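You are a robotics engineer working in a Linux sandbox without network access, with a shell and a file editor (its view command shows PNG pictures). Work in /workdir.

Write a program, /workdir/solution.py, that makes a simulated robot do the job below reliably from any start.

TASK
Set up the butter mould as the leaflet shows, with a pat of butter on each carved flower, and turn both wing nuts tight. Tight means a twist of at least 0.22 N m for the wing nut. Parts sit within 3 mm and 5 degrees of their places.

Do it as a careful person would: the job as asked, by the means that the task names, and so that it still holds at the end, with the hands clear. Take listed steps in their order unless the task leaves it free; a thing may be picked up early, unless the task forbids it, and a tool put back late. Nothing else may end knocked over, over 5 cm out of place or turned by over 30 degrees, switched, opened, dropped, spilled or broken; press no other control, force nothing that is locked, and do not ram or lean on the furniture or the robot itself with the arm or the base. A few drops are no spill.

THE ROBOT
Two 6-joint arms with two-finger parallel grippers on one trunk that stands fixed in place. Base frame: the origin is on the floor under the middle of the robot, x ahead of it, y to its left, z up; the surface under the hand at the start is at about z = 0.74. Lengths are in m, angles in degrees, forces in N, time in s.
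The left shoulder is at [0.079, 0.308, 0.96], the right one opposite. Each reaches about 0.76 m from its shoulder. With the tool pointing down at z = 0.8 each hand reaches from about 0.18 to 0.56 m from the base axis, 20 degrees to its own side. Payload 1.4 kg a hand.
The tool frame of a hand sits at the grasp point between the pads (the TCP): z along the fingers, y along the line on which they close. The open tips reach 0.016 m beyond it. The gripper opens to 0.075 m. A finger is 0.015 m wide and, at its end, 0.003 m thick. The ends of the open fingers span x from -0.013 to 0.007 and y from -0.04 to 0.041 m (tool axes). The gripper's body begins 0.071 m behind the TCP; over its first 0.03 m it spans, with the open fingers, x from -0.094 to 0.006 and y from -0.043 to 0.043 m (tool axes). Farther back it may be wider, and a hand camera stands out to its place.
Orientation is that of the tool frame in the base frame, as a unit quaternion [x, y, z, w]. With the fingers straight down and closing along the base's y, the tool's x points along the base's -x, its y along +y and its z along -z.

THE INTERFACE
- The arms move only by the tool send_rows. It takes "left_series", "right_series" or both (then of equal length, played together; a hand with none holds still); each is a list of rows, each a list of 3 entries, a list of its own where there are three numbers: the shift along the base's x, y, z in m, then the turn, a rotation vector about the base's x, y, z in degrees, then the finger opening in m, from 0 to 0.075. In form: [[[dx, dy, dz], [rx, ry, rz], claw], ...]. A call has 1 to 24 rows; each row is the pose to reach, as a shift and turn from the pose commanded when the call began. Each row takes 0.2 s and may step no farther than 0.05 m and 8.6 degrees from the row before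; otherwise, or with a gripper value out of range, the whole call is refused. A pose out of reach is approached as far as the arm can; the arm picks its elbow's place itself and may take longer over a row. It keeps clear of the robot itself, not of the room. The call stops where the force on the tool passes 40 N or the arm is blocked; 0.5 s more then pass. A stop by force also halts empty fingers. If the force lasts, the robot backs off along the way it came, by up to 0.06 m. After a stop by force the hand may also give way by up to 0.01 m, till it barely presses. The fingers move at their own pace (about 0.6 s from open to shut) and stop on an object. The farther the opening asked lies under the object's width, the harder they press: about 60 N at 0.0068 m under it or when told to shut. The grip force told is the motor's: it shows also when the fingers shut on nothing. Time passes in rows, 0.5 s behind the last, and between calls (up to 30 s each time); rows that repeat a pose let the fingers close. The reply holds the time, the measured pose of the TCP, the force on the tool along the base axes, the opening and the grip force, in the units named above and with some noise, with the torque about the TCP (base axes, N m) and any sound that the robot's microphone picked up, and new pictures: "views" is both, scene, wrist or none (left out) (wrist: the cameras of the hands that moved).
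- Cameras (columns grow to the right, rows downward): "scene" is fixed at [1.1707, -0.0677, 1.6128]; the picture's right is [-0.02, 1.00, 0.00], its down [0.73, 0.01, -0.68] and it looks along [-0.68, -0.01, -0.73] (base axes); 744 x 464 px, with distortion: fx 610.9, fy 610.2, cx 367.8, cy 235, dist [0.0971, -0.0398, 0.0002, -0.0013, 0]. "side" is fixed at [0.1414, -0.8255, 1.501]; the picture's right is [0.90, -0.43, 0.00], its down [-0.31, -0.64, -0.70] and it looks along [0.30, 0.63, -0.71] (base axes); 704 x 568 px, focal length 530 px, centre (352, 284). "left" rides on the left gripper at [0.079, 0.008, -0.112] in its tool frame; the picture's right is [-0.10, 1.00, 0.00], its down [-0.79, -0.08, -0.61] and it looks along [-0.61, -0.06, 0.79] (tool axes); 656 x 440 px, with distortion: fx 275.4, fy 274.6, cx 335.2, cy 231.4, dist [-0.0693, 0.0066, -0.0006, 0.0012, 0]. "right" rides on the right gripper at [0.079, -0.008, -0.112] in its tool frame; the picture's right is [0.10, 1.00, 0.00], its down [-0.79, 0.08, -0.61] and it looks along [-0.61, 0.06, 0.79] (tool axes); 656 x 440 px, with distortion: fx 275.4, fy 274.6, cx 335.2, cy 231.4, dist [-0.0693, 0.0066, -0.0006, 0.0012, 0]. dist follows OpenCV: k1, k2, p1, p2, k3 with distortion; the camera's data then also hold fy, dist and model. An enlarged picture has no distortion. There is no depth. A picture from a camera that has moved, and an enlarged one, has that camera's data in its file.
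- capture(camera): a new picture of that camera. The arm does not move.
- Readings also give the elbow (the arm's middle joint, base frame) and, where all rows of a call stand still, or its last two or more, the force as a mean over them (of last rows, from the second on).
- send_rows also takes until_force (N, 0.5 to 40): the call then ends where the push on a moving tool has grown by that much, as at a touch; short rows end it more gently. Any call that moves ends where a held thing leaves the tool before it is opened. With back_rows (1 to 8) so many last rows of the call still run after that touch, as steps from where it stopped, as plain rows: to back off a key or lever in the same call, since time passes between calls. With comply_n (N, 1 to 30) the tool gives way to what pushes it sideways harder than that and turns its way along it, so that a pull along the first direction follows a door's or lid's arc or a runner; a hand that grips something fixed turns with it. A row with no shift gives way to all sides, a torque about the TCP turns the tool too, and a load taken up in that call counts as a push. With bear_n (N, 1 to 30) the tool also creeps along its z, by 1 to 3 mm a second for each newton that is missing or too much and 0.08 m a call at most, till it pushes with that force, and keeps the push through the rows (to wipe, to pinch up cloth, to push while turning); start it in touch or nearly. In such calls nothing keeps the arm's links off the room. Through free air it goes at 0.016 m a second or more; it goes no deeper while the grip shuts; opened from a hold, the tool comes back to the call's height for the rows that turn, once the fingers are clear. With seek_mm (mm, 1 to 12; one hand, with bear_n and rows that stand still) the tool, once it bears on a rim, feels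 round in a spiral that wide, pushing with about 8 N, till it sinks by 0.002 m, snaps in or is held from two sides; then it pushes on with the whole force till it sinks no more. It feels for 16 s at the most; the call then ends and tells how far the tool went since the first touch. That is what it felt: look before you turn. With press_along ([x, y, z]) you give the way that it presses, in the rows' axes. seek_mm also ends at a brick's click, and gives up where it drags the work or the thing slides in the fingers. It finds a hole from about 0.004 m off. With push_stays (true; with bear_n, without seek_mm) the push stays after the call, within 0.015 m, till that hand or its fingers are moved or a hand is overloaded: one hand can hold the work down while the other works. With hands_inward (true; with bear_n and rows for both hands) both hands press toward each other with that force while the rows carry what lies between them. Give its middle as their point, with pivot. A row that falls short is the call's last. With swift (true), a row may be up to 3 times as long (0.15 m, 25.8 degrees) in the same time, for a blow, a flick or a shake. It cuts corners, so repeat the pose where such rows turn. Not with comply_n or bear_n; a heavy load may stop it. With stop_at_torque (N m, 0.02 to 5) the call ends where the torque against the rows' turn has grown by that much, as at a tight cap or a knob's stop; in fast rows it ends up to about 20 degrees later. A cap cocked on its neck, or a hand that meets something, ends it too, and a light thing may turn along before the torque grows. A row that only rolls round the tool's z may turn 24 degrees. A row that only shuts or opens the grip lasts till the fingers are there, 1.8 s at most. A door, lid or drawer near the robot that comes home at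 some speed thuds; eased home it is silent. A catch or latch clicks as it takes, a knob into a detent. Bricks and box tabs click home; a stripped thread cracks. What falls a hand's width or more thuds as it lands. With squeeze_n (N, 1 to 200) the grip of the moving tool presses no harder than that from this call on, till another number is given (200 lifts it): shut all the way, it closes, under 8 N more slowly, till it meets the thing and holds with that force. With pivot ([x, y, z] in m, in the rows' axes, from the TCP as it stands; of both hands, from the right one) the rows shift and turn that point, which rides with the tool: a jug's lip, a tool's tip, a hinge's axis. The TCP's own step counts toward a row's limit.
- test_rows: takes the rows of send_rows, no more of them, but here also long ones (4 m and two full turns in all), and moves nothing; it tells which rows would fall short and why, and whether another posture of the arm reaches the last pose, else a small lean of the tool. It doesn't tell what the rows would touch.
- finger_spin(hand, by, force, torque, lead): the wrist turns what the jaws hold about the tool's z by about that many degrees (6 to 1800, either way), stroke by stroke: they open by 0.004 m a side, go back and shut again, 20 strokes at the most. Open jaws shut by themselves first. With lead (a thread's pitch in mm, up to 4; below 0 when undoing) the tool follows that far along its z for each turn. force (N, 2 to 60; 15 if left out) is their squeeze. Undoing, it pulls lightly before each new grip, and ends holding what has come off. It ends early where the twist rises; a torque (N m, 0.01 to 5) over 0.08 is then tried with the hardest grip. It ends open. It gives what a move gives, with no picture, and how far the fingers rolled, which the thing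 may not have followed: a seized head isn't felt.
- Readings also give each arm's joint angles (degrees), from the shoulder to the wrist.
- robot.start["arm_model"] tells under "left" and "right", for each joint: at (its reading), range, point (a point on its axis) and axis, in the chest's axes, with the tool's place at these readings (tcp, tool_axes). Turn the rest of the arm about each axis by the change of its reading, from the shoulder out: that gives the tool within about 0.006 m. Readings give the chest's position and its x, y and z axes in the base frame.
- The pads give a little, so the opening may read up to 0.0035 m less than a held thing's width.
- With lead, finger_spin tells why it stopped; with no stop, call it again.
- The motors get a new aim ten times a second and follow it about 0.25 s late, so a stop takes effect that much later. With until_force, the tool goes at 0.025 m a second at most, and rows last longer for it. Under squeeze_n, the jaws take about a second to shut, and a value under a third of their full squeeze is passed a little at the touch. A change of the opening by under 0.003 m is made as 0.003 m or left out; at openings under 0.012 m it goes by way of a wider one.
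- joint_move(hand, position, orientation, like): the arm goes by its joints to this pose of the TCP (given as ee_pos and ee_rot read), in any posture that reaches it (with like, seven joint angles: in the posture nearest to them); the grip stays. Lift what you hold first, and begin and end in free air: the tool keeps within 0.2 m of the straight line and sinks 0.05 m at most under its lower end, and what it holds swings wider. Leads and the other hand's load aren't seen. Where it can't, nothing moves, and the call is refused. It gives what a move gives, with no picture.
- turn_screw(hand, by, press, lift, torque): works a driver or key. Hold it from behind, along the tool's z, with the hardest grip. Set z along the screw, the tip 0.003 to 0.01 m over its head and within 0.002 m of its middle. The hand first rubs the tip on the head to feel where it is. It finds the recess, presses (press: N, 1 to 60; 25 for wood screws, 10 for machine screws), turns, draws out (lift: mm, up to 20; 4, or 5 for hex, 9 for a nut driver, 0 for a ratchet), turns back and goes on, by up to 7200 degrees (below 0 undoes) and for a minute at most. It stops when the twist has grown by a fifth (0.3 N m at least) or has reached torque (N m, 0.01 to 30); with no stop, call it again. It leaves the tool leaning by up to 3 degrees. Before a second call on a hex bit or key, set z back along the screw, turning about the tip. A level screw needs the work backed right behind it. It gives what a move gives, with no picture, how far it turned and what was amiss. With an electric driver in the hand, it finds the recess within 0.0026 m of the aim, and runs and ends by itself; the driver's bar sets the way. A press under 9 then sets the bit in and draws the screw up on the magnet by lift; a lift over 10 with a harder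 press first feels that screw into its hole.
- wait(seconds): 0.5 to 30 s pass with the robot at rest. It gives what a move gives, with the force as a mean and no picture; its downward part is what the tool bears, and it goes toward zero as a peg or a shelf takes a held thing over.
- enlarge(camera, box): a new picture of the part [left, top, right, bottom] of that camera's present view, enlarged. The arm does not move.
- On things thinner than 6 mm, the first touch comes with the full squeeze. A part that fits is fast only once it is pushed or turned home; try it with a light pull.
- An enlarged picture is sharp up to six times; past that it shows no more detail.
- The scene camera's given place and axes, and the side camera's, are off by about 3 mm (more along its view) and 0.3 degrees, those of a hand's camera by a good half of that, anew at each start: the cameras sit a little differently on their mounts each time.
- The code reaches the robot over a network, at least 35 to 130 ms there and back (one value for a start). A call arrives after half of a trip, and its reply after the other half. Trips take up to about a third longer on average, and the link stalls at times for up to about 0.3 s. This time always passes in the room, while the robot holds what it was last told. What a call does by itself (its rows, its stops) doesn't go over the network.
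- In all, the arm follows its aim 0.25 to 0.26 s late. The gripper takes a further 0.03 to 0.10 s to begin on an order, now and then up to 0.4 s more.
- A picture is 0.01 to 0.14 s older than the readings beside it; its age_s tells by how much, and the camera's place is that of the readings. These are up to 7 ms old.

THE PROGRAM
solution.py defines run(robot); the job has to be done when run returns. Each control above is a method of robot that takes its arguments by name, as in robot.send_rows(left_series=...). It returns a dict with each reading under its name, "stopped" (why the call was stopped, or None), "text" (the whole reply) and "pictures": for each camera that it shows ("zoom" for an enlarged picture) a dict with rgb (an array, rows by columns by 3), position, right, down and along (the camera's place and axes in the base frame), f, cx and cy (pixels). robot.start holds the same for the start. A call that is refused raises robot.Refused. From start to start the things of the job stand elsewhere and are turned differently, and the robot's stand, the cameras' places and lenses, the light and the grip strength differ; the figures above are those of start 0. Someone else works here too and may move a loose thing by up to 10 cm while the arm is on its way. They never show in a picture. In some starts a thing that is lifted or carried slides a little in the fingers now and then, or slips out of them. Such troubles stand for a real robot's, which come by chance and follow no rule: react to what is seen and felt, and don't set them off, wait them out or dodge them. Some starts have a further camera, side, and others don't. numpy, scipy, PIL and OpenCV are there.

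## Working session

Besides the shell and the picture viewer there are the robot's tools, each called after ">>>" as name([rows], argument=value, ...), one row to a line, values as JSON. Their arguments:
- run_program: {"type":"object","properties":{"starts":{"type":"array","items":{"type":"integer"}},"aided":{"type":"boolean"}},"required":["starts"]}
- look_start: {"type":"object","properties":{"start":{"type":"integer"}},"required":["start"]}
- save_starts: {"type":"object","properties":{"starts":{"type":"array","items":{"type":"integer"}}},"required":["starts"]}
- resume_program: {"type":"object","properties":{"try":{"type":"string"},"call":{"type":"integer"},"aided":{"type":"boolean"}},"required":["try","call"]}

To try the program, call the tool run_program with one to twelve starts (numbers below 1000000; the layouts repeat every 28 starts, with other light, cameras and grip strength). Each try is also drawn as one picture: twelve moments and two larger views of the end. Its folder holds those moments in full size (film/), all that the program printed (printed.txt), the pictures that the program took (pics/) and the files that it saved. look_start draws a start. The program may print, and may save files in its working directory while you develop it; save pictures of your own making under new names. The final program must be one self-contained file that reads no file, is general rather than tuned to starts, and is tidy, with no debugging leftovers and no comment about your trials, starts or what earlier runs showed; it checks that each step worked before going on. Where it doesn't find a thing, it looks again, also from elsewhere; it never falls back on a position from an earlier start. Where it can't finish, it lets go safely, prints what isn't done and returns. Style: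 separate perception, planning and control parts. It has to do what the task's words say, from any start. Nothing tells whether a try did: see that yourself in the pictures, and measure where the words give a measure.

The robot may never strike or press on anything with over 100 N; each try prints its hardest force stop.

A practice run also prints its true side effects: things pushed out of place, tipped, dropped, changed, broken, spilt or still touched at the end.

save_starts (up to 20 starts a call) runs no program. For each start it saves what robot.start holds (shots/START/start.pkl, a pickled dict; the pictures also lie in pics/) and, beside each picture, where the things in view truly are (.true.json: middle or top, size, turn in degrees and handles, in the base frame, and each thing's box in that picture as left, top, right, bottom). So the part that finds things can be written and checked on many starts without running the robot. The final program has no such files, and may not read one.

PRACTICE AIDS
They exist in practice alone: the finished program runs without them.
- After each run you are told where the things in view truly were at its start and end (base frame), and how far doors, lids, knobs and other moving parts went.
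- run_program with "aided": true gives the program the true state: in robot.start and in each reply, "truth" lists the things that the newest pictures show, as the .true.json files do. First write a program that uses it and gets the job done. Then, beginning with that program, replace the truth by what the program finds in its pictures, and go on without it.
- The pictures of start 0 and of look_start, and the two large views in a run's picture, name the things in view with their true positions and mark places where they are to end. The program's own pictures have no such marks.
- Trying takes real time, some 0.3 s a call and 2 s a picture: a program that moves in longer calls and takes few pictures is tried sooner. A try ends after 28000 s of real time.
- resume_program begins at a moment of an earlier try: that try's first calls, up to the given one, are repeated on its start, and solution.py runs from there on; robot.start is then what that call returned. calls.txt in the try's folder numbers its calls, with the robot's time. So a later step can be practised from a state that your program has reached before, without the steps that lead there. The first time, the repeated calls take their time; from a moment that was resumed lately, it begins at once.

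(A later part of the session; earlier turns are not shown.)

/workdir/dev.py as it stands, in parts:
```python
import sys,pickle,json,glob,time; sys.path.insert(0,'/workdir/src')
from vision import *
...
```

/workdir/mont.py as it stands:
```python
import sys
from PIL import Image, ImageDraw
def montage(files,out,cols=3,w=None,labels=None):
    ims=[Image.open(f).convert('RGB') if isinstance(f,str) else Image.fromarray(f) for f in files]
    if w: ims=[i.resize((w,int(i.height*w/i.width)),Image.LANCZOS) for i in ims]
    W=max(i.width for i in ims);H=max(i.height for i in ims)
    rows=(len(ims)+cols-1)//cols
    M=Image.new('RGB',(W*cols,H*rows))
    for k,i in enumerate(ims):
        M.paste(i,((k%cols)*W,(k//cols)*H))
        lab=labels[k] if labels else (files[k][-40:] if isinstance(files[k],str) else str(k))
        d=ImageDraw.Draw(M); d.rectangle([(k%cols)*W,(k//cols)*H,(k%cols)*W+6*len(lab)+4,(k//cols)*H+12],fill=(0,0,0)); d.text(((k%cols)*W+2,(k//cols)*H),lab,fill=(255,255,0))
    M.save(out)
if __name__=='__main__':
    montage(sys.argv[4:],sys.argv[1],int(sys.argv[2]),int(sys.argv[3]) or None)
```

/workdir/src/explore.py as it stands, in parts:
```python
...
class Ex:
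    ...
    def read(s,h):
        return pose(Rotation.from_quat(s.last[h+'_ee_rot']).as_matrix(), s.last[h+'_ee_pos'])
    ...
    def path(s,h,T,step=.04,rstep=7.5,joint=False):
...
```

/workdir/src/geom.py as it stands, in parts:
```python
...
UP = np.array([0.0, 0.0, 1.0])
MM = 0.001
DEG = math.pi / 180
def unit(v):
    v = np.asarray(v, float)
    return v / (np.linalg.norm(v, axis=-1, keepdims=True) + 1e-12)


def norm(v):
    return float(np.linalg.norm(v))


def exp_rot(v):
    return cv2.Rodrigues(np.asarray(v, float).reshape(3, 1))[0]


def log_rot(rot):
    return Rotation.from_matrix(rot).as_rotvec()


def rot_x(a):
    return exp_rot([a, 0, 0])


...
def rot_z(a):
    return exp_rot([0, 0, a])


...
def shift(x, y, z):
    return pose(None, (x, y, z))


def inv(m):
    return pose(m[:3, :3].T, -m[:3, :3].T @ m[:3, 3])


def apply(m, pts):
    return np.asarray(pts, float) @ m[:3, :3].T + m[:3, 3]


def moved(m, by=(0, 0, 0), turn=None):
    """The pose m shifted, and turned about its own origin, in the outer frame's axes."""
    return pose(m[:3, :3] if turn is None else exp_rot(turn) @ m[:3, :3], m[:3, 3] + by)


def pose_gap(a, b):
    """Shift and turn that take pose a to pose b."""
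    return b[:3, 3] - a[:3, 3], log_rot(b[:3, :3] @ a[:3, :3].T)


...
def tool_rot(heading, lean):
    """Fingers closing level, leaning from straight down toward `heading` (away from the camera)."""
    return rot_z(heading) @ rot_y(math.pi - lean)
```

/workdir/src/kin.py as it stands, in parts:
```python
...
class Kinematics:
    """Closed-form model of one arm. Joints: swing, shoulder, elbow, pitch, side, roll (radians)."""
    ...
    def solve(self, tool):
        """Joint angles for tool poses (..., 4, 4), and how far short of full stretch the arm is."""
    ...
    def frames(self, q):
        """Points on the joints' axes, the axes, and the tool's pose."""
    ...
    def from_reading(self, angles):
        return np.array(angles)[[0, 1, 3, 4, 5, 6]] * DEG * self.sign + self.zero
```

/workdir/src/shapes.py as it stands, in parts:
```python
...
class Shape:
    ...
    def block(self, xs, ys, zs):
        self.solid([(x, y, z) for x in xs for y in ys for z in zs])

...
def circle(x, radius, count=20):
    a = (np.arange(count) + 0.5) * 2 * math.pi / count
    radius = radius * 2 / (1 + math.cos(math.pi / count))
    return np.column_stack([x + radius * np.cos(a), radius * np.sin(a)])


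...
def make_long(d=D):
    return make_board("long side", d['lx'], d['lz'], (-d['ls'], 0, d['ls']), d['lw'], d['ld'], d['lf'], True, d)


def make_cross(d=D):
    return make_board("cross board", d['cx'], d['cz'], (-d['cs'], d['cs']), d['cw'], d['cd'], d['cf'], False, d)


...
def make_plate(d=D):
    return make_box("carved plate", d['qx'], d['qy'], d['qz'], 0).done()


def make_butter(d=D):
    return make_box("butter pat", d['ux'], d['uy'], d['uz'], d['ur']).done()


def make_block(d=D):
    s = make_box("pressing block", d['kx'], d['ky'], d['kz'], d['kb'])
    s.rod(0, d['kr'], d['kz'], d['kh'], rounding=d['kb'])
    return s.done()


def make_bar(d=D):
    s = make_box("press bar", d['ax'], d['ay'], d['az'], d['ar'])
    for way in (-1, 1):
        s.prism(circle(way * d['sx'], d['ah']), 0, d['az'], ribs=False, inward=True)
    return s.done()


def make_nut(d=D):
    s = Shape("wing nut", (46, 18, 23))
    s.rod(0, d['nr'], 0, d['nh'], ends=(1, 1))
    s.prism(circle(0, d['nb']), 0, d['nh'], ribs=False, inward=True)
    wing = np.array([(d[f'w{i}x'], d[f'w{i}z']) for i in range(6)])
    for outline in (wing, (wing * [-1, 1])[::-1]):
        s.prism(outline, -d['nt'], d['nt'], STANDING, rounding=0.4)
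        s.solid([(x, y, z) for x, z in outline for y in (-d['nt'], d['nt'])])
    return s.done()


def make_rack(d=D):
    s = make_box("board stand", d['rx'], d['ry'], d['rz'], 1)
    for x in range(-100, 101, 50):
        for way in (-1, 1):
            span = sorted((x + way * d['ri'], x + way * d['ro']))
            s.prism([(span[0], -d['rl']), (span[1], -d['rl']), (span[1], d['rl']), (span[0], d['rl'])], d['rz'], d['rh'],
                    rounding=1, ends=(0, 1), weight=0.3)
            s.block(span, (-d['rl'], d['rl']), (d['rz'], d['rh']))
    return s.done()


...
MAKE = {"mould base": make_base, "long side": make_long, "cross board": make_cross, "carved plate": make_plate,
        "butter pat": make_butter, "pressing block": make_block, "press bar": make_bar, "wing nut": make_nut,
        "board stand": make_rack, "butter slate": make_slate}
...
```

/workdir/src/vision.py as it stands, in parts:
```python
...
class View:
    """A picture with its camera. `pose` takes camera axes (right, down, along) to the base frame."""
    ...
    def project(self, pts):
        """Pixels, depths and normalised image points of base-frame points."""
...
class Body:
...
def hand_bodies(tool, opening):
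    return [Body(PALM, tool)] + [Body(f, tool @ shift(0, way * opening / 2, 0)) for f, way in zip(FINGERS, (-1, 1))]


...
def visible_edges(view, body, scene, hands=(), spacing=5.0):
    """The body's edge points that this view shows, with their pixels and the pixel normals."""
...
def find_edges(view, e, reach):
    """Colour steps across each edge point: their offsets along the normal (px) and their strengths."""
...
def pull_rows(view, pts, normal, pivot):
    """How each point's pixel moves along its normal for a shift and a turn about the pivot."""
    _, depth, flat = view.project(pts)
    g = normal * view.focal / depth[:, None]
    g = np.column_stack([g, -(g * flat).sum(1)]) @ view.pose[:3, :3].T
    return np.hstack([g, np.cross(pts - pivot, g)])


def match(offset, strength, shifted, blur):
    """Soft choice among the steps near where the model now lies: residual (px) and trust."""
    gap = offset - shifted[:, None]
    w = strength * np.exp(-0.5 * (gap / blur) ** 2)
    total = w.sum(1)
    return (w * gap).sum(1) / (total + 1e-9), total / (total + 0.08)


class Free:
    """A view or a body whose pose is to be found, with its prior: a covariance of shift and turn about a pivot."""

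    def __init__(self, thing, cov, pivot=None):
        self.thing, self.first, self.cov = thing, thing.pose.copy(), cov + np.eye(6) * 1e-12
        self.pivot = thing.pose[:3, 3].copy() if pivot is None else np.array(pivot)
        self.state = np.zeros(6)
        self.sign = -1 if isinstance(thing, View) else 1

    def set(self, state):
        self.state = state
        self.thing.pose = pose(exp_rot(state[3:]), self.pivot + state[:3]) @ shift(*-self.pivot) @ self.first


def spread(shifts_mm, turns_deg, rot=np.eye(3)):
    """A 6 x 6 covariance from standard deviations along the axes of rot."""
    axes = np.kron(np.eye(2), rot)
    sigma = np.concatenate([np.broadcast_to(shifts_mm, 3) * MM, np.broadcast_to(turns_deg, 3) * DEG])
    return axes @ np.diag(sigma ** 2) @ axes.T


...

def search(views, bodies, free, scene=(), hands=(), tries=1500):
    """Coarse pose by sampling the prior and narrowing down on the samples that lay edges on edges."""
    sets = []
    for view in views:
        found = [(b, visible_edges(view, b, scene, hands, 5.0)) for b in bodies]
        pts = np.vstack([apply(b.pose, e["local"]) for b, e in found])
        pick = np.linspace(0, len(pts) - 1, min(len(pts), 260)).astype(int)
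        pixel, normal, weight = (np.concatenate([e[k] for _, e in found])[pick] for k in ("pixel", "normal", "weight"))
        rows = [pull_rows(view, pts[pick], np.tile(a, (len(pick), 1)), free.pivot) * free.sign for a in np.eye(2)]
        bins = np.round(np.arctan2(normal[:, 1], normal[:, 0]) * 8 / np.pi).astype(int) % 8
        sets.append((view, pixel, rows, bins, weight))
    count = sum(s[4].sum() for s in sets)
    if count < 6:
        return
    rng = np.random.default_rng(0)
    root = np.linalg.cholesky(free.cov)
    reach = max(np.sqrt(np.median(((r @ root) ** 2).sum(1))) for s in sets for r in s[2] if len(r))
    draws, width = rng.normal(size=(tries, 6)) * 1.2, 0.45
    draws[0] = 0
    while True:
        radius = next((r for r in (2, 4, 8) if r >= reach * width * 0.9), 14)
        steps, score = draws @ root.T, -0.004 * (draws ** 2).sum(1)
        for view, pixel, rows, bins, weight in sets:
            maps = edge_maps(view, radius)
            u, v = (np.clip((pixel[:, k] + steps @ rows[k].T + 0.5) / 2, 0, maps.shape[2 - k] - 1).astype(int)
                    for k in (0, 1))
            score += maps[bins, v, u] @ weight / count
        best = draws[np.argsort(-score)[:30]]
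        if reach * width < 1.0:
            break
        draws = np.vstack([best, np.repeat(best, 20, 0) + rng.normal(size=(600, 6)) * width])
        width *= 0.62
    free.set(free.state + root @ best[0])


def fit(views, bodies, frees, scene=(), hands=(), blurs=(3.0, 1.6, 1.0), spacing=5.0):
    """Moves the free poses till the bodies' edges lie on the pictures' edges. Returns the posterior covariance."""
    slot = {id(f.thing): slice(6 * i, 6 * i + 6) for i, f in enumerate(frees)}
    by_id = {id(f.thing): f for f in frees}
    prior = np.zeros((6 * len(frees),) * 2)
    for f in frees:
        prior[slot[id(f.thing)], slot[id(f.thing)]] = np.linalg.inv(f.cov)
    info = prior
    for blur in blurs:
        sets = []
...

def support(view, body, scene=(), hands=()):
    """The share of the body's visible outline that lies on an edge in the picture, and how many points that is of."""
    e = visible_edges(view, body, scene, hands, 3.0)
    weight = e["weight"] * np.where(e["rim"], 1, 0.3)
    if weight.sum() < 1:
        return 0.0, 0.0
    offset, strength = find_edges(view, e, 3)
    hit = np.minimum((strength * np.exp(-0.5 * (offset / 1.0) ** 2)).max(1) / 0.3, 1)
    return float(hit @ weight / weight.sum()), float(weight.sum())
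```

```bash
cd /workdir/src; python3 - <<'EOF'
s=open('vision.py').read()
a=s.index('class Free:'); b=s.index('def spread(')
s=s[:a]+'''class Mover:
    """A view or a body whose pose is being adjusted, by a shift and a turn about a pivot."""

    def __init__(self, thing, pivot):
        self.thing, self.first, self.pivot = thing, thing.pose.copy(), np.array(pivot)
        self.state = np.zeros(6)
        self.sign = -1 if isinstance(thing, View) else 1

    def set(self, state):
        self.state = state
        self.thing.pose = pose(exp_rot(state[3:]), self.pivot + state[:3]) @ shift(*-self.pivot) @ self.first


'''+s[b:]
s=s.replace('def search(views, bodies, free, scene=(), hands=(), tries=1500):','def search(views, bodies, mover, cov, scene=(), hands=(), tries=1500):')
s=s.replace('free.pivot) * free.sign','mover.pivot) * mover.sign').replace('np.linalg.cholesky(free.cov)','np.linalg.cholesky(cov + np.eye(6) * 1e-12)').replace('free.set(free.state + root @ best[0])','mover.set(mover.state + root @ best[0])')
a=s.index('def fit('); b=s.index('def support(')
s=s[:a]+'''def fit(views, bodies, movers, cov, scene=(), hands=(), blurs=(3.0, 1.6, 1.0), spacing=5.0):
    """Adjusts the movers till the bodies' edges lie on the pictures' edges. Returns the covariance that is left."""
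    slot = {id(m.thing): (m, np.arange(6 * i, 6 * i + 6)) for i, m in enumerate(movers)}
    info = prior = np.linalg.inv(cov + np.eye(len(cov)) * 1e-12)
    for blur in blurs:
        sets = []
        for view in views:
            for body in bodies:
                e = visible_edges(view, body, scene, hands, spacing)
                if len(e["pixel"]):
                    sets.append((view, body, e, *find_edges(view, e, int(3 * blur) + 1)))
        for _ in range(4):
            info, pull = prior.copy(), -prior @ np.concatenate([m.state for m in movers])
            for view, body, e, offset, strength in sets:
                pts = apply(body.pose, e["local"])
                shifted = ((view.project(pts)[0] - e["pixel"]) * e["normal"]).sum(1)
                residual, trust = match(offset, strength, shifted, blur)
                used = [slot[key] for key in (id(view), id(body)) if key in slot]
                rows = np.hstack([m.sign * pull_rows(view, pts, e["normal"], m.pivot + m.state[:3]) for m, _ in used])
                at = np.concatenate([columns for _, columns in used])
                w = trust * e["weight"] / (blur * 1.2) ** 2
                info[np.ix_(at, at)] += rows.T @ (rows * w[:, None])
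                pull[at] += rows.T @ (w * residual)
            step = np.linalg.solve(info, pull)
            for m, columns in slot.values():
                m.set(m.state + step[columns])
    return np.linalg.inv(info)


'''+s[b:]
open('vision.py','w').write(s)
EOF
cat > world.py <<'EOF'
from scipy.linalg import block_diag
from vision import *
from kin import *

TABLE = 0.74


def nudged(m, twist):
    """The pose m shifted and turned in its own axes."""
    return m @ pose(exp_rot(twist[3:]), twist[:3])


def carried(rot, lever):
    """Takes a shift and turn given in the axes rot to base axes, about a point that lies `lever` further on."""
    return np.block([[rot, np.cross(rot.T, lever).T], [np.zeros((3, 3)), rot]])


class FixedCamera:
    """The scene or side camera, with the correction to its given pose."""

    def __init__(self, name, picture):
        self.name, self.pose = name, View(picture).pose
        self.prior = spread((3, 3, 6), 0.35)

    def correct(self, step):
        self.pose = nudged(self.pose, step)


class Hand:
    """Where a hand truly is: its readings, and what the pictures have shown to be wrong with them."""

    OFFSET, SAG, TOOL, SLACK, MOUNT = slice(0, 6), slice(6, 10), slice(10, 16), slice(16, 22), slice(22, 28)
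    PLAY = np.array([0.2, 0.12, 0.15, 0.25, 0.35, 0.35]) * DEG

    def __init__(self, name, start):
        self.name = name
        model = start["arm_model"][name]
        self.kin = Kinematics(model, np.array(start["chest position"]))
        self.error = np.zeros(28)
        self.load = None
        self.take_reading(start)
        self.given_mount = inv(self.kin.frames(self.kin.from_reading(model["at"]))[2]) @ View(start["pictures"][name]).pose
        self.prior = block_diag(np.diag((np.array([1, 2.5, 2.5, 3, 3, 3, 0.1, 0.15, 0.5, 1]) * DEG) ** 2),
                                spread(1.5, 0.3), self.slack_cov(), spread((1.7, 1.7, 3), 0.2))

    def take_reading(self, reply):
        self.reading = pose(Rotation.from_quat(reply[self.name + "_ee_rot"]).as_matrix(), reply[self.name + "_ee_pos"])
        self.joints = self.kin.from_reading(reply[self.name + "_joint angles"])
        self.width = reply[self.name + "_width"]
        self.force = np.array(reply[self.name + "_force"])
        self.torque = np.array(reply[self.name + "_ft_torque"])

    def weight_torques(self, q):
        points, axes, tool = self.kin.frames(q)
        masses = [(1.3, (points[1] + points[2]) / 2), (1.0, (points[2] + points[3]) / 2), (0.85, points[4]),
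                  (0.65, apply(tool, [-0.04, 0, -0.1]))]
        moments = [sum(m * (c - points[j]) for m, c in masses[j - 1:]) for j in range(1, 5)]
        return (np.cross(moments, -9.81 * UP) * axes[1:5]).sum(1)

    def joint_error(self, q):
        return self.error[self.OFFSET] + np.pad(self.error[self.SAG] * self.weight_torques(q), 1)

    def true_tool(self, q):
        return nudged(self.kin.frames(q + self.joint_error(q))[2], self.error[self.TOOL] + self.error[self.SLACK])

    def joints_for(self, tool):
        """The joint readings at which the tool truly has this pose."""
        true = self.kin.solve(tool @ inv(nudged(np.eye(4), self.error[self.TOOL] + self.error[self.SLACK])))[0]
        return true - self.joint_error(true - self.joint_error(true - self.error[self.OFFSET]))

    @property
    def tool(self):
        return self.true_tool(self.joints) @ inv(self.kin.frames(self.joints)[2]) @ self.reading

    @property
    def mount(self):
        return nudged(self.given_mount, self.error[self.MOUNT])

    @property
    def pose(self):
        """The pose of the hand's camera."""
        return self.tool @ self.mount

    def slack_cov(self):
        rows = np.kron(np.eye(2), self.reading[:3, :3].T) @ self.kin.jacobian(self.joints) * self.PLAY
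        return rows @ rows.T + spread(0.6, 0.1)

    def tool_rows(self, point):
        """How the tool shifts at this point and turns, for each term of the error."""
        tool, rows = self.tool, np.zeros((6, 28))
        lever = point - tool[:3, 3]
        jacobian = carried(np.eye(3), lever) @ self.kin.jacobian(self.joints + self.joint_error(self.joints))
        rows[:, self.OFFSET] = jacobian
        rows[:, self.SAG] = jacobian[:, 1:5] * self.weight_torques(self.joints)
        rows[:, self.TOOL] = rows[:, self.SLACK] = carried(tool[:3, :3], lever)
        return rows

    def correct(self, step):
        self.error = self.error + step

    def bodies(self):
        return hand_bodies(self.tool, self.width)


class Thing(Body):
    """A part on the table, in the mould (`base` is set) or in a hand (`holder` is set, `grip` is its pose there)."""

    def __init__(self, shape, where):
        super().__init__(shape, where)
        self.kind = shape.name
        self.holder = self.grip = self.base = None
        self.seen = (0.0, 0.0)

    @property
    def centre(self):
        return apply(self.pose, UP * self.shape.size[2] / 2)

    def correct(self, step):
        if self.holder:
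            self.grip = moved(self.grip, step[:3], step[3:])
        else:
            self.pose = moved(self.pose, step[:3], step[3:])


class World:
    """A Kalman filter over the cameras' and the arms' errors and the poses of the things."""

    def __init__(self, start):
        self.hands = {name: Hand(name, start) for name in ("left", "right")}
        self.cameras = {name: FixedCamera(name, p) for name, p in start["pictures"].items() if name not in self.hands}
        self.things, self.slots, self.cov = [], {}, np.zeros((0, 0))
        for item in (*self.hands.values(), *self.cameras.values()):
            self.reset(item, item.prior)

    def reset(self, item, cov):
        """Forgets what the filter knew of the item and gives it this covariance."""
        if item not in self.slots:
            self.slots[item] = np.arange(len(self.cov), len(self.cov) + len(cov))
            self.cov = block_diag(self.cov, cov)
        at = self.slots[item]
        self.cov[at], self.cov[:, at] = 0, 0
        self.cov[np.ix_(at, at)] = cov

    def add(self, thing, cov):
        self.things.append(thing)
        self.reset(thing, cov)
        return thing

    def of_kind(self, kind):
        return [t for t in self.things if t.kind == kind]

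    def loosen(self, thing, cov):
        """The thing may have been pushed, and with it all that is built on it."""
        rows = np.zeros((len(self.cov), 6))
        for t in self.things:
            if t is thing or t.base is thing:
                rows[self.slots[t]] = carried(np.eye(3), t.pose[:3, 3] - thing.pose[:3, 3])
        self.cov += rows @ cov @ rows.T

    def take_reading(self, reply):
        for hand in self.hands.values():
            before = hand.joints
            hand.take_reading(reply)
            travel = np.abs(hand.joints - before).max() / DEG
            keep, at = math.exp(-travel / 25), self.slots[hand][Hand.SLACK]
            hand.error[Hand.SLACK] *= keep
            self.cov[at] *= keep
            self.cov[:, at] *= keep
            self.cov[np.ix_(at, at)] += hand.slack_cov() * (1 - keep ** 2 + min(travel, 1) * 0.4 + 0.01)
        self.follow_hands()

    def follow_hands(self):
        for t in self.things:
            if t.holder:
                t.pose = t.holder.tool @ t.grip

    def rows(self, item, pivot):
        """How the item (for a hand: its camera) shifts and turns about the pivot, for each term of the state."""
        rows = np.zeros((6, len(self.cov)))
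        at, lever = self.slots[item], pivot - item.pose[:3, 3]
        if isinstance(item, Hand):
            rows[:, at] = item.tool_rows(pivot)
            rows[:, at[Hand.MOUNT]] = carried(item.pose[:3, :3], lever)
        elif isinstance(item, FixedCamera):
            rows[:, at] = carried(item.pose[:3, :3], lever)
        elif item.holder:
            rows[:, self.slots[item.holder]] = item.holder.tool_rows(pivot)
            rows[:, at] = carried(item.holder.tool[:3, :3], lever)
        else:
            rows[:, at] = carried(np.eye(3), lever)
        return rows

    def doubt(self, item, other):
        """Covariance of the item's pose relative to the other's, about the item's origin."""
        rows = self.rows(item, item.pose[:3, 3]) - self.rows(other, item.pose[:3, 3])
        return rows @ self.cov @ rows.T

    def observe(self, view, camera, things=None):
        """Fits the things to a picture of this camera and updates the filter. Each thing's `seen` tells how it fits."""
        view.pose = camera.pose
        scene = self.things
        hands = [b for hand in self.hands.values() for b in hand.bodies()]
        shown = []
        for t in scene:
            t.seen = (0.0, 0.0)
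            if (things is None or t in things) and len(visible_edges(view, t, scene, hands)["pixel"]) >= 10:
                shown.append(t)
        if not shown:
            return
        pivot = camera.tool[:3, 3] if isinstance(camera, Hand) else view.pose[:3, 3]
        movers = [Mover(view, pivot)] + [Mover(t, t.pose[:3, 3]) for t in shown]
        rows = np.vstack([self.rows(item, m.pivot) for item, m in zip([camera] + shown, movers)])
        prior = rows @ self.cov @ rows.T + np.kron(np.eye(len(movers)), spread(0.03, 0.01))
        riders = [Mover(b, pivot) for b in hands[:3] * (camera.name == "left") + hands[3:] * (camera.name == "right")]
        self.find_roughly(view, camera, movers, prior, riders, hands)
        left = fit([view], shown, movers, prior, scene, hands)
        for t in shown:
            t.seen = support(view, t, scene, hands)
        good = [t for t in shown if t.seen[0] > 0.5]
        if len(good) < len(shown):
            for m in movers if not good else []:
                m.set(np.zeros(6))
            left = fit([view], good, movers, prior, scene, hands, blurs=(1.3, 1.0))
        found = np.concatenate([m.state for m in movers])
        fitted = [m.thing.pose for m in movers]
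        for m in movers[1:]:
            m.set(np.zeros(6))
        gain = np.linalg.solve(prior, rows @ self.cov).T
        step = gain @ found
        self.cov = self.cov - gain @ (prior - left) @ gain.T
        self.cov = (self.cov + self.cov.T) / 2
        for item, at in self.slots.items():
            item.correct(step[at])
        if isinstance(camera, Hand):
            rest = inv(camera.tool) @ fitted[0] @ inv(camera.mount)
            camera.error[Hand.SLACK] += np.concatenate([rest[:3, 3], log_rot(rest[:3, :3])])
        self.follow_hands()

    def find_roughly(self, view, camera, movers, prior, riders, hands):
        """Brings the camera, then each thing, within the fit's reach, where the filter is less sure than that."""
        def blurred(mover, cov):
            pts = apply(mover.thing.pose, mover.thing.shape.corners[::3])
            rows = np.vstack([pull_rows(view, pts, np.tile(a, (len(pts), 1)), mover.pivot) for a in np.eye(2)])
            return math.sqrt(np.median(((rows @ cov) * rows).sum(1)))

        still = [m for m in movers[1:] if m.thing.holder is not camera]
        if still:
            main = max(still, key=lambda m: norm(m.thing.shape.size) / norm(m.thing.centre - view.pose[:3, 3]))
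            cov = self.doubt(main.thing, camera)
            if blurred(main, cov) > 2.0:
                about = carried(np.eye(3), movers[0].pivot - main.pivot)
                search([view], [m.thing for m in still], movers[0], 1.5 * about @ cov @ about.T, self.things, hands)
                follow = prior[:, :6] @ np.linalg.solve(prior[:6, :6], movers[0].state)
                for i, m in enumerate(movers[1:], 1):
                    if m not in still:
                        m.set(follow[6 * i:6 * i + 6])
                for m in riders:
                    m.set(movers[0].state)
        for i, m in enumerate(movers[1:], 1):
            at = np.arange(6 * i, 6 * i + 6)
            cov = prior[np.ix_(at, at)] - prior[at, :6] @ np.linalg.solve(prior[:6, :6], prior[:6, at])
            if blurred(m, cov) > 2.5:
                search([view], [m.thing], m, cov, self.things, hands, tries=800)
EOF
cat > control.py <<'EOF'
from world import *

ROW_SHIFT, ROW_TURN, MAX_ROWS, OPEN = 0.045, 8.0 * DEG, 24, 0.075


class Arm:
    """Moves one hand, by true poses, and looks through its camera."""

    LAG = np.array([0.13, 0.33, 0.25, 0.1, 0.25, 0.15]) * DEG

    def __init__(self, link, world, name):
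        self.link, self.world, self.name = link, world, name
        self.hand = world.hands[name]
        self.kin = self.hand.kin
        self.aim = self.hand.reading.copy()
        self.opening = min(self.hand.width, OPEN)
        self.reply = None

    def send(self, aims, opening=None, look=False, **options):
        """Plays these commanded poses. Returns why it stopped, or None."""
        self.opening = self.opening if opening is None else float(np.clip(opening, 0, OPEN))
        for first in range(0, len(aims), MAX_ROWS):
            part = aims[first:first + MAX_ROWS]
            rows = [[d.tolist(), (a / DEG).tolist(), self.opening] for d, a in (pose_gap(self.aim, p) for p in part)]
            if look and first + MAX_ROWS >= len(aims):
                options["views"] = "wrist"
            self.reply = self.link.send_rows(**{self.name + "_series": rows}, **options)
            self.world.take_reading(self.reply)
            self.aim = self.hand.reading.copy() if self.reply["stopped"] else part[-1]
            if self.reply["stopped"]:
                return self.reply["stopped"]
        return None

    def rows_through(self, joints, pace=1.0):
        """Commanded poses along straight lines in joint space, from the present aim through these postures."""
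        aims, q = [self.aim], self.kin.solve(self.aim)[0]
        for goal in joints:
            count = 1
            while True:
                leg = [aims[-1]] + [self.kin.frames(q + (goal - q) * i / count)[2] for i in range(1, count + 1)]
                gaps = [pose_gap(a, b) for a, b in zip(leg, leg[1:])]
                over = max(max(norm(d) / ROW_SHIFT, norm(a) / ROW_TURN) for d, a in gaps) / pace
                if over <= 1:
                    break
                count = max(count + 1, int(count * over))
            aims, q = aims + leg[1:], goal
        return aims[1:]

    def go(self, tools, opening=None, pace=1.0, hold=0, **options):
        """Moves through these true poses."""
        joints = [self.hand.joints_for(t) for t in tools]
        aims = self.rows_through(joints, pace)
        return self.send(aims + aims[-1:] * hold, opening, **options)

    def line(self, tool, step=0.02):
        """True poses on the straight way from where the tool is to this one."""
        start = self.hand.tool
        d, a = pose_gap(start, tool)
        count = max(1, math.ceil(max(norm(d) / step, norm(a) / (ROW_TURN * 0.9))))
        return [moved(start, d * i / count, a * i / count) for i in range(1, count + 1)]

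    def trim(self, tool, gain=0.85, **options):
        """A small move that makes up what is missing to this true pose."""
        missing = self.hand.joints_for(tool) - self.hand.joints_for(self.hand.tool)
        return self.send(self.rows_through([self.kin.solve(self.aim)[0] + missing * gain], 0.3), **options)

    def grip(self, opening, rows=1, **options):
        return self.send([self.aim] * rows, opening, **options)

    def look(self, things=None, fresh=False):
        picture = None if fresh or not self.reply else self.reply["pictures"].pop(self.name, None)
        view = View(picture or self.link.capture(camera=self.name)["pictures"][self.name])
        self.world.observe(view, self.hand, things)
        return view
EOF
cat > harness.py <<'EOF'
import pickle, time, os, json, sys
from control import *
import world as W
np.set_printoptions(precision=1,suppress=True,linewidth=170)
SH={k:f() for k,f in MAKE.items()}
def truth_pose(t):
    n=t['name']; c=np.array(t['centre'],float); R=rot_z(t['yaw']*DEG)
    if n=='wing nut' and t['tilt']>45:
        R=R@rot_x(math.pi/2); return pose(R,c-R[:,2]*.0115)
    c[2]=t['foot_top_z'][0]; return pose(R,c)
class Link:
    def __init__(s,robot,n=0): s.robot=robot; s.n=n; s.start=robot.start; s.clock=0; s.Refused=robot.Refused; s.truth={}
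    def __getattr__(s,k):
        if k.startswith('__') or k=='robot': raise AttributeError(k)
        f=getattr(s.robot,k)
        def call(**kw):
            s.n+=1; r=f(**kw); s.clock=r.get('clock') or s.clock
            if r.get('truth'): s.truth=r['truth']
            if r['stopped']: print('  [%d] STOP'%s.n,r['stopped'])
            for line in r['text'].split('\n'):
                if not line.startswith(('clock','left_','right_','chest','taken','left joints','right joints','truth')) and k!='enlarge': print('  [%d] >'%s.n,line[:300])
            return r
        return call
    def __getstate__(s): return {k:v for k,v in s.__dict__.items() if k not in('robot','Refused','start')}
def draw(view,bodies,hands=(),scale=2,crop=None,scene=None,spacing=3):
    im=cv2.resize(view.rgb,None,fx=scale,fy=scale,interpolation=cv2.INTER_CUBIC)
    for b in bodies:
        e=visible_edges(view,b,scene or bodies,hands,spacing)
        for p,r in zip(e['pixel'],e['rim']):
            cv2.circle(im,tuple(np.round(((p+.5)*scale-.5)*16).astype(int).tolist()),9,(255,0,255) if r else (0,255,0),-1,cv2.LINE_AA,4)
    if crop: im=im[int(crop[1]*scale):int(crop[3]*scale),int(crop[0]*scale):int(crop[2]*scale)]
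    return im
def zoom_box(view,pts,pad=8):
    px=view.project(pts)[0]; lo=np.maximum(px.min(0)-pad,0); hi=np.minimum(px.max(0)+pad,[view.width,view.height])
    return [int(lo[0]),int(lo[1]),int(hi[0]),int(hi[1])] if (hi-lo).min()>8 else None
EOF
cd ..; cat > solution.py <<'EOF'
import sys; sys.path.insert(0,'/workdir/src')
from harness import *
def run(robot):
    link=Link(robot); w=World(robot.start); arms={h:Arm(link,w,h) for h in w.hands}
    for t in robot.start['truth']:
        if t['name'] in SH: w.add(Thing(SH[t['name']],truth_pose(t)),spread((1,1,.2),(.2,.2,1)))
    if not w.of_kind('board stand'):
        c=sorted(w.of_kind('cross board'),key=lambda t:t.pose[1,3])[-1]
        w.add(Thing(SH['board stand'],c.pose@pose(rot_z(-math.pi/2),[0,0,-.008])),spread((1,1,.2),(.2,.2,1)))
    data=[]
    for h,a in arms.items():
        v=View(robot.start['pictures'][h]); w.observe(v,a.hand); print(h,a.hand.error[:6]/DEG,[(t.kind[:5],round(t.seen[0],2)) for t in w.things if t.seen[1]])
    park={'left':pose(tool_rot(0.9,0),[.2,.5,1.0]),'right':pose(tool_rot(-0.9,0),[.2,-.5,1.0])}
    for h in park: arms[h].go([park[h]])
    rng=np.random.default_rng(1)
    todo=[('left',w.of_kind('base')[0],5),('left',w.of_kind('long side')[0],4),('left',w.of_kind('cross board')[2],4),('left',w.of_kind('carved plate')[0],3),('left',w.of_kind('pressing block')[0],3),
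      ('right',w.of_kind('wing nut')[0],4),('right',w.of_kind('butter pat')[0],3),('right',w.of_kind('press bar')[0],4)]
    last=None
    for h,t,n in todo:
        a=arms[h]; k=a.kin
        if last and last is not a: last.go([moved(last.hand.tool,[-.03,0,.04]),park[last.name]])
        last=a
        while n:
            R=tool_rot(rng.uniform(-2.2,2.2),rng.uniform(-15,35)*DEG)
            look=t.centre+(t.pose[:3,0]*rng.choice([-1,1])*.08 if t.shape.size[0]>.15 else 0)
            cam=look-R@unit([-0.3,0,0.94])*rng.uniform(.19,.28)
            T=pose(R,cam-R@[.079,0,-.112]); q,m=k.solve(T)
            zmin=.89 if (t.kind=='base' or t.kind=='wing nut') else .84
            if m<.01 or (q<k.low+.15).any() or (q>k.high-.15).any() or T[2,3]<zmin or cam[2]<zmin+.04 or T[0,3]>.56: continue
            n-=1
            mid=(k.solve(a.aim)[0]+q)/2; M=k.frames(mid)[2]; 
            a.go([T],look=True,hold=1)
            p0=a.hand.tool; v=a.look(); print(h,t.kind,'%.2f %d'%t.seen,pose_gap(p0,a.hand.tool)[0]/MM,pose_gap(p0,a.hand.tool)[1]/DEG,a.hand.error[:6]/DEG)
            pts=apply(t.pose,t.shape.corners); pts=pts[np.linalg.norm(pts-look,axis=1)<.13]
            box=zoom_box(v,pts)
            z=View(link.enlarge(camera=h,box=box)['pictures']['zoom']); z.pose=v.pose
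            data.append(dict(kind=t.kind,i=w.things.index(t),view=v,zoom=z,things=[(x.kind,x.pose.copy()) for x in w.things],tool=a.hand.tool,hand=h))
            v.__dict__.pop('maps',None); v.smooth=None; z.smooth=None
    last.go([moved(last.hand.tool,[-.03,0,.04]),park[last.name]])
    pickle.dump(data,open('data.pkl','wb'))
    base=w.of_kind('base')[0]
    for h in ('left','right'):
        a=arms[h]; studs=sorted([apply(base.pose,[x,0,.06]) for x in(-.12,.12)],key=lambda p:p[1]); p=studs[h=='left']
        d=p-a.kin.foot; R=tool_rot(math.atan2(d[1],d[0]),35*DEG); T=pose(R,p)
        a.go([moved(T,[0,0,.13]),moved(T,[0,0,.09])],look=True); a.look()
        a.go(a.line(T)); a.grip(0,squeeze_n=30); print('w',a.hand.width)
        for i in range(4):
            a.go(a.line(moved(T,[-.02*(i+1),0,0]),.005)); print(a.hand.force,pose_gap(a.aim,a.hand.reading)[0]/MM)
        a.grip(.075); a.go(a.line(moved(a.hand.tool,[0,0,.12])),look=True); w.loosen(base,spread((30,10,0),(0,0,15))); a.look(); print(base.pose[:3,3]/MM,base.seen)
        a.go([park[h]])
EOF
```

```text
(no output)
```

>>> run_program(starts=[5], aided=true)

```text
start 5: the program ran to its end; ended at 158 s after 85 calls; force stops 0; side effects: none; picture: runs/007_start5/film.png
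truly, at the start (base frame, m): mould base middle [0.484, 0.091, 0.8], turned 94.0 degrees; long side middle [0.318, 0.461, 0.776], turned 2.0 degrees; long side middle [0.319, 0.411, 0.776], turned 2.0 degrees; cross board middle [0.321, 0.361, 0.773], turned 2.0 degrees; cross board middle [0.322, 0.311, 0.773], turned 2.0 degrees; cross board middle [0.323, 0.261, 0.773], turned 2.0 degrees; carved plate middle [0.561, 0.337, 0.746], turned -38.0 degrees; butter pat middle [0.367, -0.197, 0.762], turned -15.0 degrees; pressing block middle [0.439, 0.351, 0.756], turned -147.0 degrees; carved plate middle [0.383, -0.386, 0.746], turned -179.0 degrees; butter pat middle [0.344, -0.28, 0.762], turned -15.0 degrees; pressing block middle [0.529, -0.284, 0.756], turned -74.0 degrees; press bar middle [0.237, -0.256, 0.747], turned -83.0 degrees; wing nut middle [0.466, -0.122, 0.749], turned -59.0 degrees; wing nut middle [0.229, 0.045, 0.749], turned -133.0 degrees; butter slate middle [0.355, -0.239, 0.744], turned -105.0 degrees
truly, at the end (base frame, m): mould base middle [0.41, 0.092, 0.8], turned 96.0 degrees; long side middle [0.318, 0.461, 0.776], turned 2.0 degrees; long side middle [0.319, 0.411, 0.776], turned 2.0 degrees; cross board middle [0.321, 0.361, 0.773], turned 2.0 degrees; cross board middle [0.322, 0.311, 0.773], turned 2.0 degrees; cross board middle [0.323, 0.261, 0.773], turned 2.0 degrees; carved plate middle [0.561, 0.337, 0.746], turned -38.0 degrees; butter pat middle [0.367, -0.197, 0.762], turned -15.0 degrees; pressing block middle [0.439, 0.351, 0.756], turned -147.0 degrees; carved plate middle [0.383, -0.386, 0.746], turned -179.0 degrees; butter pat middle [0.344, -0.28, 0.762], turned -15.0 degrees; pressing block middle [0.529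, -0.284, 0.756], turned -74.0 degrees; press bar middle [0.237, -0.256, 0.747], turned -83.0 degrees; wing nut middle [0.466, -0.122, 0.749], turned -59.0 degrees; wing nut middle [0.229, 0.045, 0.749], turned -133.0 degrees; little fir middle [0.33, -0.59, 0.767], turned -90.0 degrees
  0.3] [-0.  -0.1 -0.  -0.3 -0.1  1.2]
left long side 0.86 248 [-0.2  0.5  0. ] [-0.7 -0.3  0.1] [ 0.  -0.2 -0.  -0.3 -0.2  1.2]
left long side 0.91 219 [ 0.7 -0.3  0.6] [ 0.  -0.2 -0.2] [ 0.  -0.1 -0.  -0.3 -0.2  1.2]
left cross board 0.98 83 [ 0.3  1.1 -0.1] [ 0.  -0.2  0.2] [ 0.  -0.1  0.  -0.3 -0.2  1.2]
left cross board 0.99 85 [-0.   1.2 -0.7] [ 0.1  0.1 -0. ] [ 0.1 -0.2  0.  -0.3 -0.2  1.2]
left cross board 1.00 79 [ 0.1 -0.8  0.5] [ 0.1 -0.2 -0. ] [ 0.  -0.2 -0.  -0.3 -0.2  1.2]
left cross board 0.95 136 [ 0.8  1.4 -0.2] [-0.  -0.2  0.1] [ 0.1 -0.4  0.1 -0.3 -0.2  1.2]
left carved plate 0.99 95 [ 0.5 -0.8  0.7] [0.2 0.1 0. ] [ 0.  -0.4  0.  -0.2 -0.1  1.2]
left carved plate 1.00 82 [-0.7 -0.2  0.6] [0.1 0.  0.1] [ 0.  -0.4  0.  -0.2 -0.1  1.2]
left carved plate 0.83 87 [ 0.4 -0.5 -0. ] [-0.   0.1 -0.1] [ 0.  -0.4  0.  -0.1 -0.1  1.2]
left pressing block 0.85 127 [-0.3 -0.9  0.7] [-0.4 -0.  -0.2] [ 0.  -0.5  0.  -0.1 -0.2  1.2]
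left pressing block 0.89 100 [-0.1 -0.2  0.4] [-0.1 -0.  -0. ] [ 0.  -0.4  0.  -0.1 -0.2  1.2]
left pressing block 0.95 112 [-0.2 -0.6 -0.1] [ 0.  0. -0.] [ 0.  -0.4  0.  -0.1 -0.2  1.2]
right wing nut 0.96 41 [-1.3  3.3  0.3] [ 0.1  0.1 -0.2] [-0.2  0.6 -0.8  1.1 -0.2  0.9]
right wing nut 1.00 33 [ 2.  -0.4 -0.4] [ 0.1  0.2 -0.1] [-0.4  0.6 -1.1  1.2 -0.1  0.8]
right wing nut 0.92 54 [0.5 0.3 0.5] [-0.3 -0.  -0.2] [-0.3  0.6 -1.2  1.3 -0.1  0.9]
right wing nut 1.00 44 [ 0.3 -0.6 -0.2] [0.2 0.2 0. ] [-0.4  0.6 -1.3  1.4 -0.1  0.8]
right butter pat 1.00 80 [ 0.5 -0.9  0.2] [-0.1  0.4 -0.1] [-0.4  0.9 -1.7  1.8 -0.1  0.8]
right butter pat 0.98 85 [-1.6 -0.1 -0.3] [-0.2  0.2  0.2] [-0.4  0.8 -1.6  1.8 -0.1  0.8]
right butter pat 0.99 81 [-0.1  0.4 -0. ] [0.  0.  0.1] [-0.4  0.8 -1.6  1.8 -0.1  0.7]
right press bar 0.88 213 [ 0.1 -0.  -0.2] [ 0.  -0.4 -0.1] [-0.4  0.6 -1.5  1.8 -0.1  0.8]
right press bar 0.90 256 [-2.  -2.9 -2.9] [ 0.   0.1 -0. ] [-0.4  0.5 -1.1  1.4 -0.1  0.8]
right press bar 0.85 144 [-1.  -0.3 -1.1] [0.3 0.1 0.2] [-0.4  0.3 -1.   1.5 -0.1  0.8]
right press bar 0.93 252 [-0.9 -2.5 -1.4] [-0.2 -0.  -0.1] [-0.4  0.2 -0.7  1.4 -0.1  0.8]
w 0.0157
[ 3.7 -1.   1.2] [8.5 0.5 1.9]
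[3.8 0.9 0.5] [8.2 0.8 1.7]
[4.1 0.  0.6] [8.4 0.4 1.8]
[ 5.  -1.5 -0.1] [ 7.5 -1.4  1.9]
[442.3  97.8 740.9] (0.500156510603244, 430.3)
w 0.0154
[ 1.8  0.5 -0.8] [10.8 -1.3  0.7]
[ 3.4 -1.3 -0.1] [13.3 -6.   1. ]
[ 3.7 -1.  -0.3] [15.2 -8.6  1.1]
[ 5.4 -1.3 -0.1] [15.5 -8.9  1.4]
[378.6 104.8 740.9] (0.8132103250172631, 463.09999999999997)
```

```bash
cd /workdir; cat > t_dims.py <<'EOF'
import sys; sys.path.insert(0,'/workdir/src')
from harness import *
from mont import montage
import shapes
np.set_printoptions(precision=2,suppress=True,linewidth=170)
data=pickle.load(open('runs/007_start5/data.pkl','rb'))
MK={'base':make_base,'long side':make_long,'cross board':make_cross,'carved plate':make_plate,'butter pat':make_butter,'pressing block':make_block,'press bar':make_bar,'wing nut':make_nut,'board stand':make_rack,'slate':make_slate}
P={'base':'bz gx gy gw px pd pr ph sx sr sh tr th','long side':'ls lw ld lf lr','cross board':'cs cw cd cf lr','carved plate':'qz qy','butter pat':'ur uz','pressing block':'kz kr kh kb','press bar':'ah sx ar az',
 'wing nut':'nr nh nt nb w0x w0z w1x w1z w2z w3x w3z w4x w4z w5x w5z'}
def local(view,body,e):
    eye = apply(inv(body.pose), view.pose[:3, 3]); lines = body.shape.lines
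    for x, radius, low, high, weight in body.shape.rods:
        to_eye = eye[:2] - [x, 0]
        if norm(to_eye) > radius * 1.2:
            for way in (-1, 1):
                a = math.atan2(to_eye[1], to_eye[0]) + way * math.acos(radius / norm(to_eye))
                px, py = x + radius * math.cos(a), radius * math.sin(a)
                faces = [f(a + b) for b in (-0.3, 0.3) for f in (math.cos, math.sin, lambda _: 0)]
                lines = np.vstack([lines, [px, py, low, px, py, high, *faces, 0, weight]])
    L=lines[e['line']]; pts=L[:,:3]+(L[:,3:6]-L[:,:3])*e['part'][:,None]; f1,f2=L[:,6:9],L[:,9:12]
    return pts+L[:,12:13]*(np.where(e['rim'][:,None],e['across'],unit(f1+f2))-(f1+f2)/(1+(f1*f2).sum(1))[:,None])
ims=[]
for kind in (sys.argv[1:] or P):
    d=dict(D); names=P[kind].split(); S=[]
    for x in data:
        if x['kind']==kind:
            z=x['zoom']; z.smooth=cv2.GaussianBlur(z.rgb.astype(np.float32),(0,0),1.0)
            sc=[Body(MK[k](d),p) for k,p in x['things']]; b=sc[x['i']]
            S.append((z,b,sc,hand_bodies(x['tool'],.075),Mover(b,b.pose[:3,3])))
    n=len(names); st=np.zeros(n+6*len(S))
    for blur in (5,4,3,3,2,2,1.5,1.5,1.5,1.5):
        sh=MK[kind](d); per=[MK[kind]({**d,k:d[k]+.01}) for k in names]
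        A=np.diag(np.r_[np.ones(n)/1.5**2,np.tile([1/.001**2]*3+[1/(.5*DEG)**2]*3,len(S))]); g=-A@st; rs=[]
        for j,(z,b,sc,hands,m) in enumerate(S):
            b.shape=sh; e=visible_edges(z,b,sc,hands,3); off,stg=find_edges(z,e,int(3*blur)+1); r,w=match(off,stg,np.zeros(len(off)),blur)
            R=pull_rows(z,apply(b.pose,e['local']),e['normal'],b.pose[:3,3]); J=np.zeros((len(r),len(st))); J[:,n+6*j:n+6*j+6]=R
            l0=local(z,b,e)
            for i,s2 in enumerate(per): J[:,i]=((local(z,Body(s2,b.pose),e)-l0)@b.pose[:3,:3].T*R[:,:3]).sum(1)/.01
            w=w/blur**2; A+=J.T@(J*w[:,None]); g+=J.T@(w*r); rs.append(np.sqrt((w*r*r).sum()/w.sum()))
        dx=np.linalg.solve(A,g); st+=dx
        for i,k in enumerate(names): d[k]+=dx[i]
        for j,s in enumerate(S): s[4].set(st[n+6*j:n+6*j+6])
    sd=np.sqrt(np.diag(np.linalg.inv(A)))
    print(kind,' '.join('%s=%.2f(%.2f)'%(k,d[k],sd[i]) for i,k in enumerate(names)),np.array(rs))
    for z,b,sc,hands,m in S[:int(os.environ.get('N',1))]: ims.append(draw(z,[b],hands,1,scene=sc,spacing=5))
montage(ims,'v/a.png',3)
EOF
python3 t_dims.py
```

```text
base bz=22.18(0.14) gx=98.54(0.10) gy=29.01(0.02) gw=5.35(0.02) px=38.98(0.05) pd=19.97(0.05) pr=3.14(0.04) ph=5.04(0.11) sx=118.01(0.07) sr=7.96(0.03) sh=73.13(0.13) tr=3.44(0.04) th=96.31(0.15) [0.28 0.42 0.49 0.33 0.26]
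long side ls=77.88(0.04) lw=5.44(0.03) ld=27.92(0.07) lf=-0.03(0.04) lr=1.22(0.04) [0.69 0.64 0.69 0.68]
cross board cs=29.08(0.03) cw=5.60(0.06) cd=22.93(0.10) cf=-0.06(0.11) lr=1.09(0.06) [0.2  0.33 0.45 0.48]
carved plate qz=11.83(0.05) qy=23.03(0.04) [0.12 0.07 0.2 ]
butter pat ur=1.96(0.12) uz=28.12(0.56) [0.68 0.84 0.9 ]
pressing block kz=11.31(0.10) kr=10.55(0.02) kh=33.20(0.18) kb=2.87(0.11) [0.81 0.7  0.8 ]
press bar ah=5.47(0.01) sx=117.80(0.03) ar=1.55(0.08) az=14.65(0.09) [0.7  0.84 0.63 0.71]
wing nut nr=9.01(0.03) nh=12.18(0.03) nt=1.78(0.03) nb=4.01(1.49) w0x=8.63(1.43) w0z=2.60(0.46) w1x=16.85(0.05) w1z=5.26(0.05) w2z=16.35(0.05) w3x=19.82(0.06) w3z=22.95(0.05) w4x=13.44(0.04) w4z=22.93(0.05) w5x=7.87(0.05) w5z=12.15(0.08) [0.89 0.65 0.73 0.77]
```

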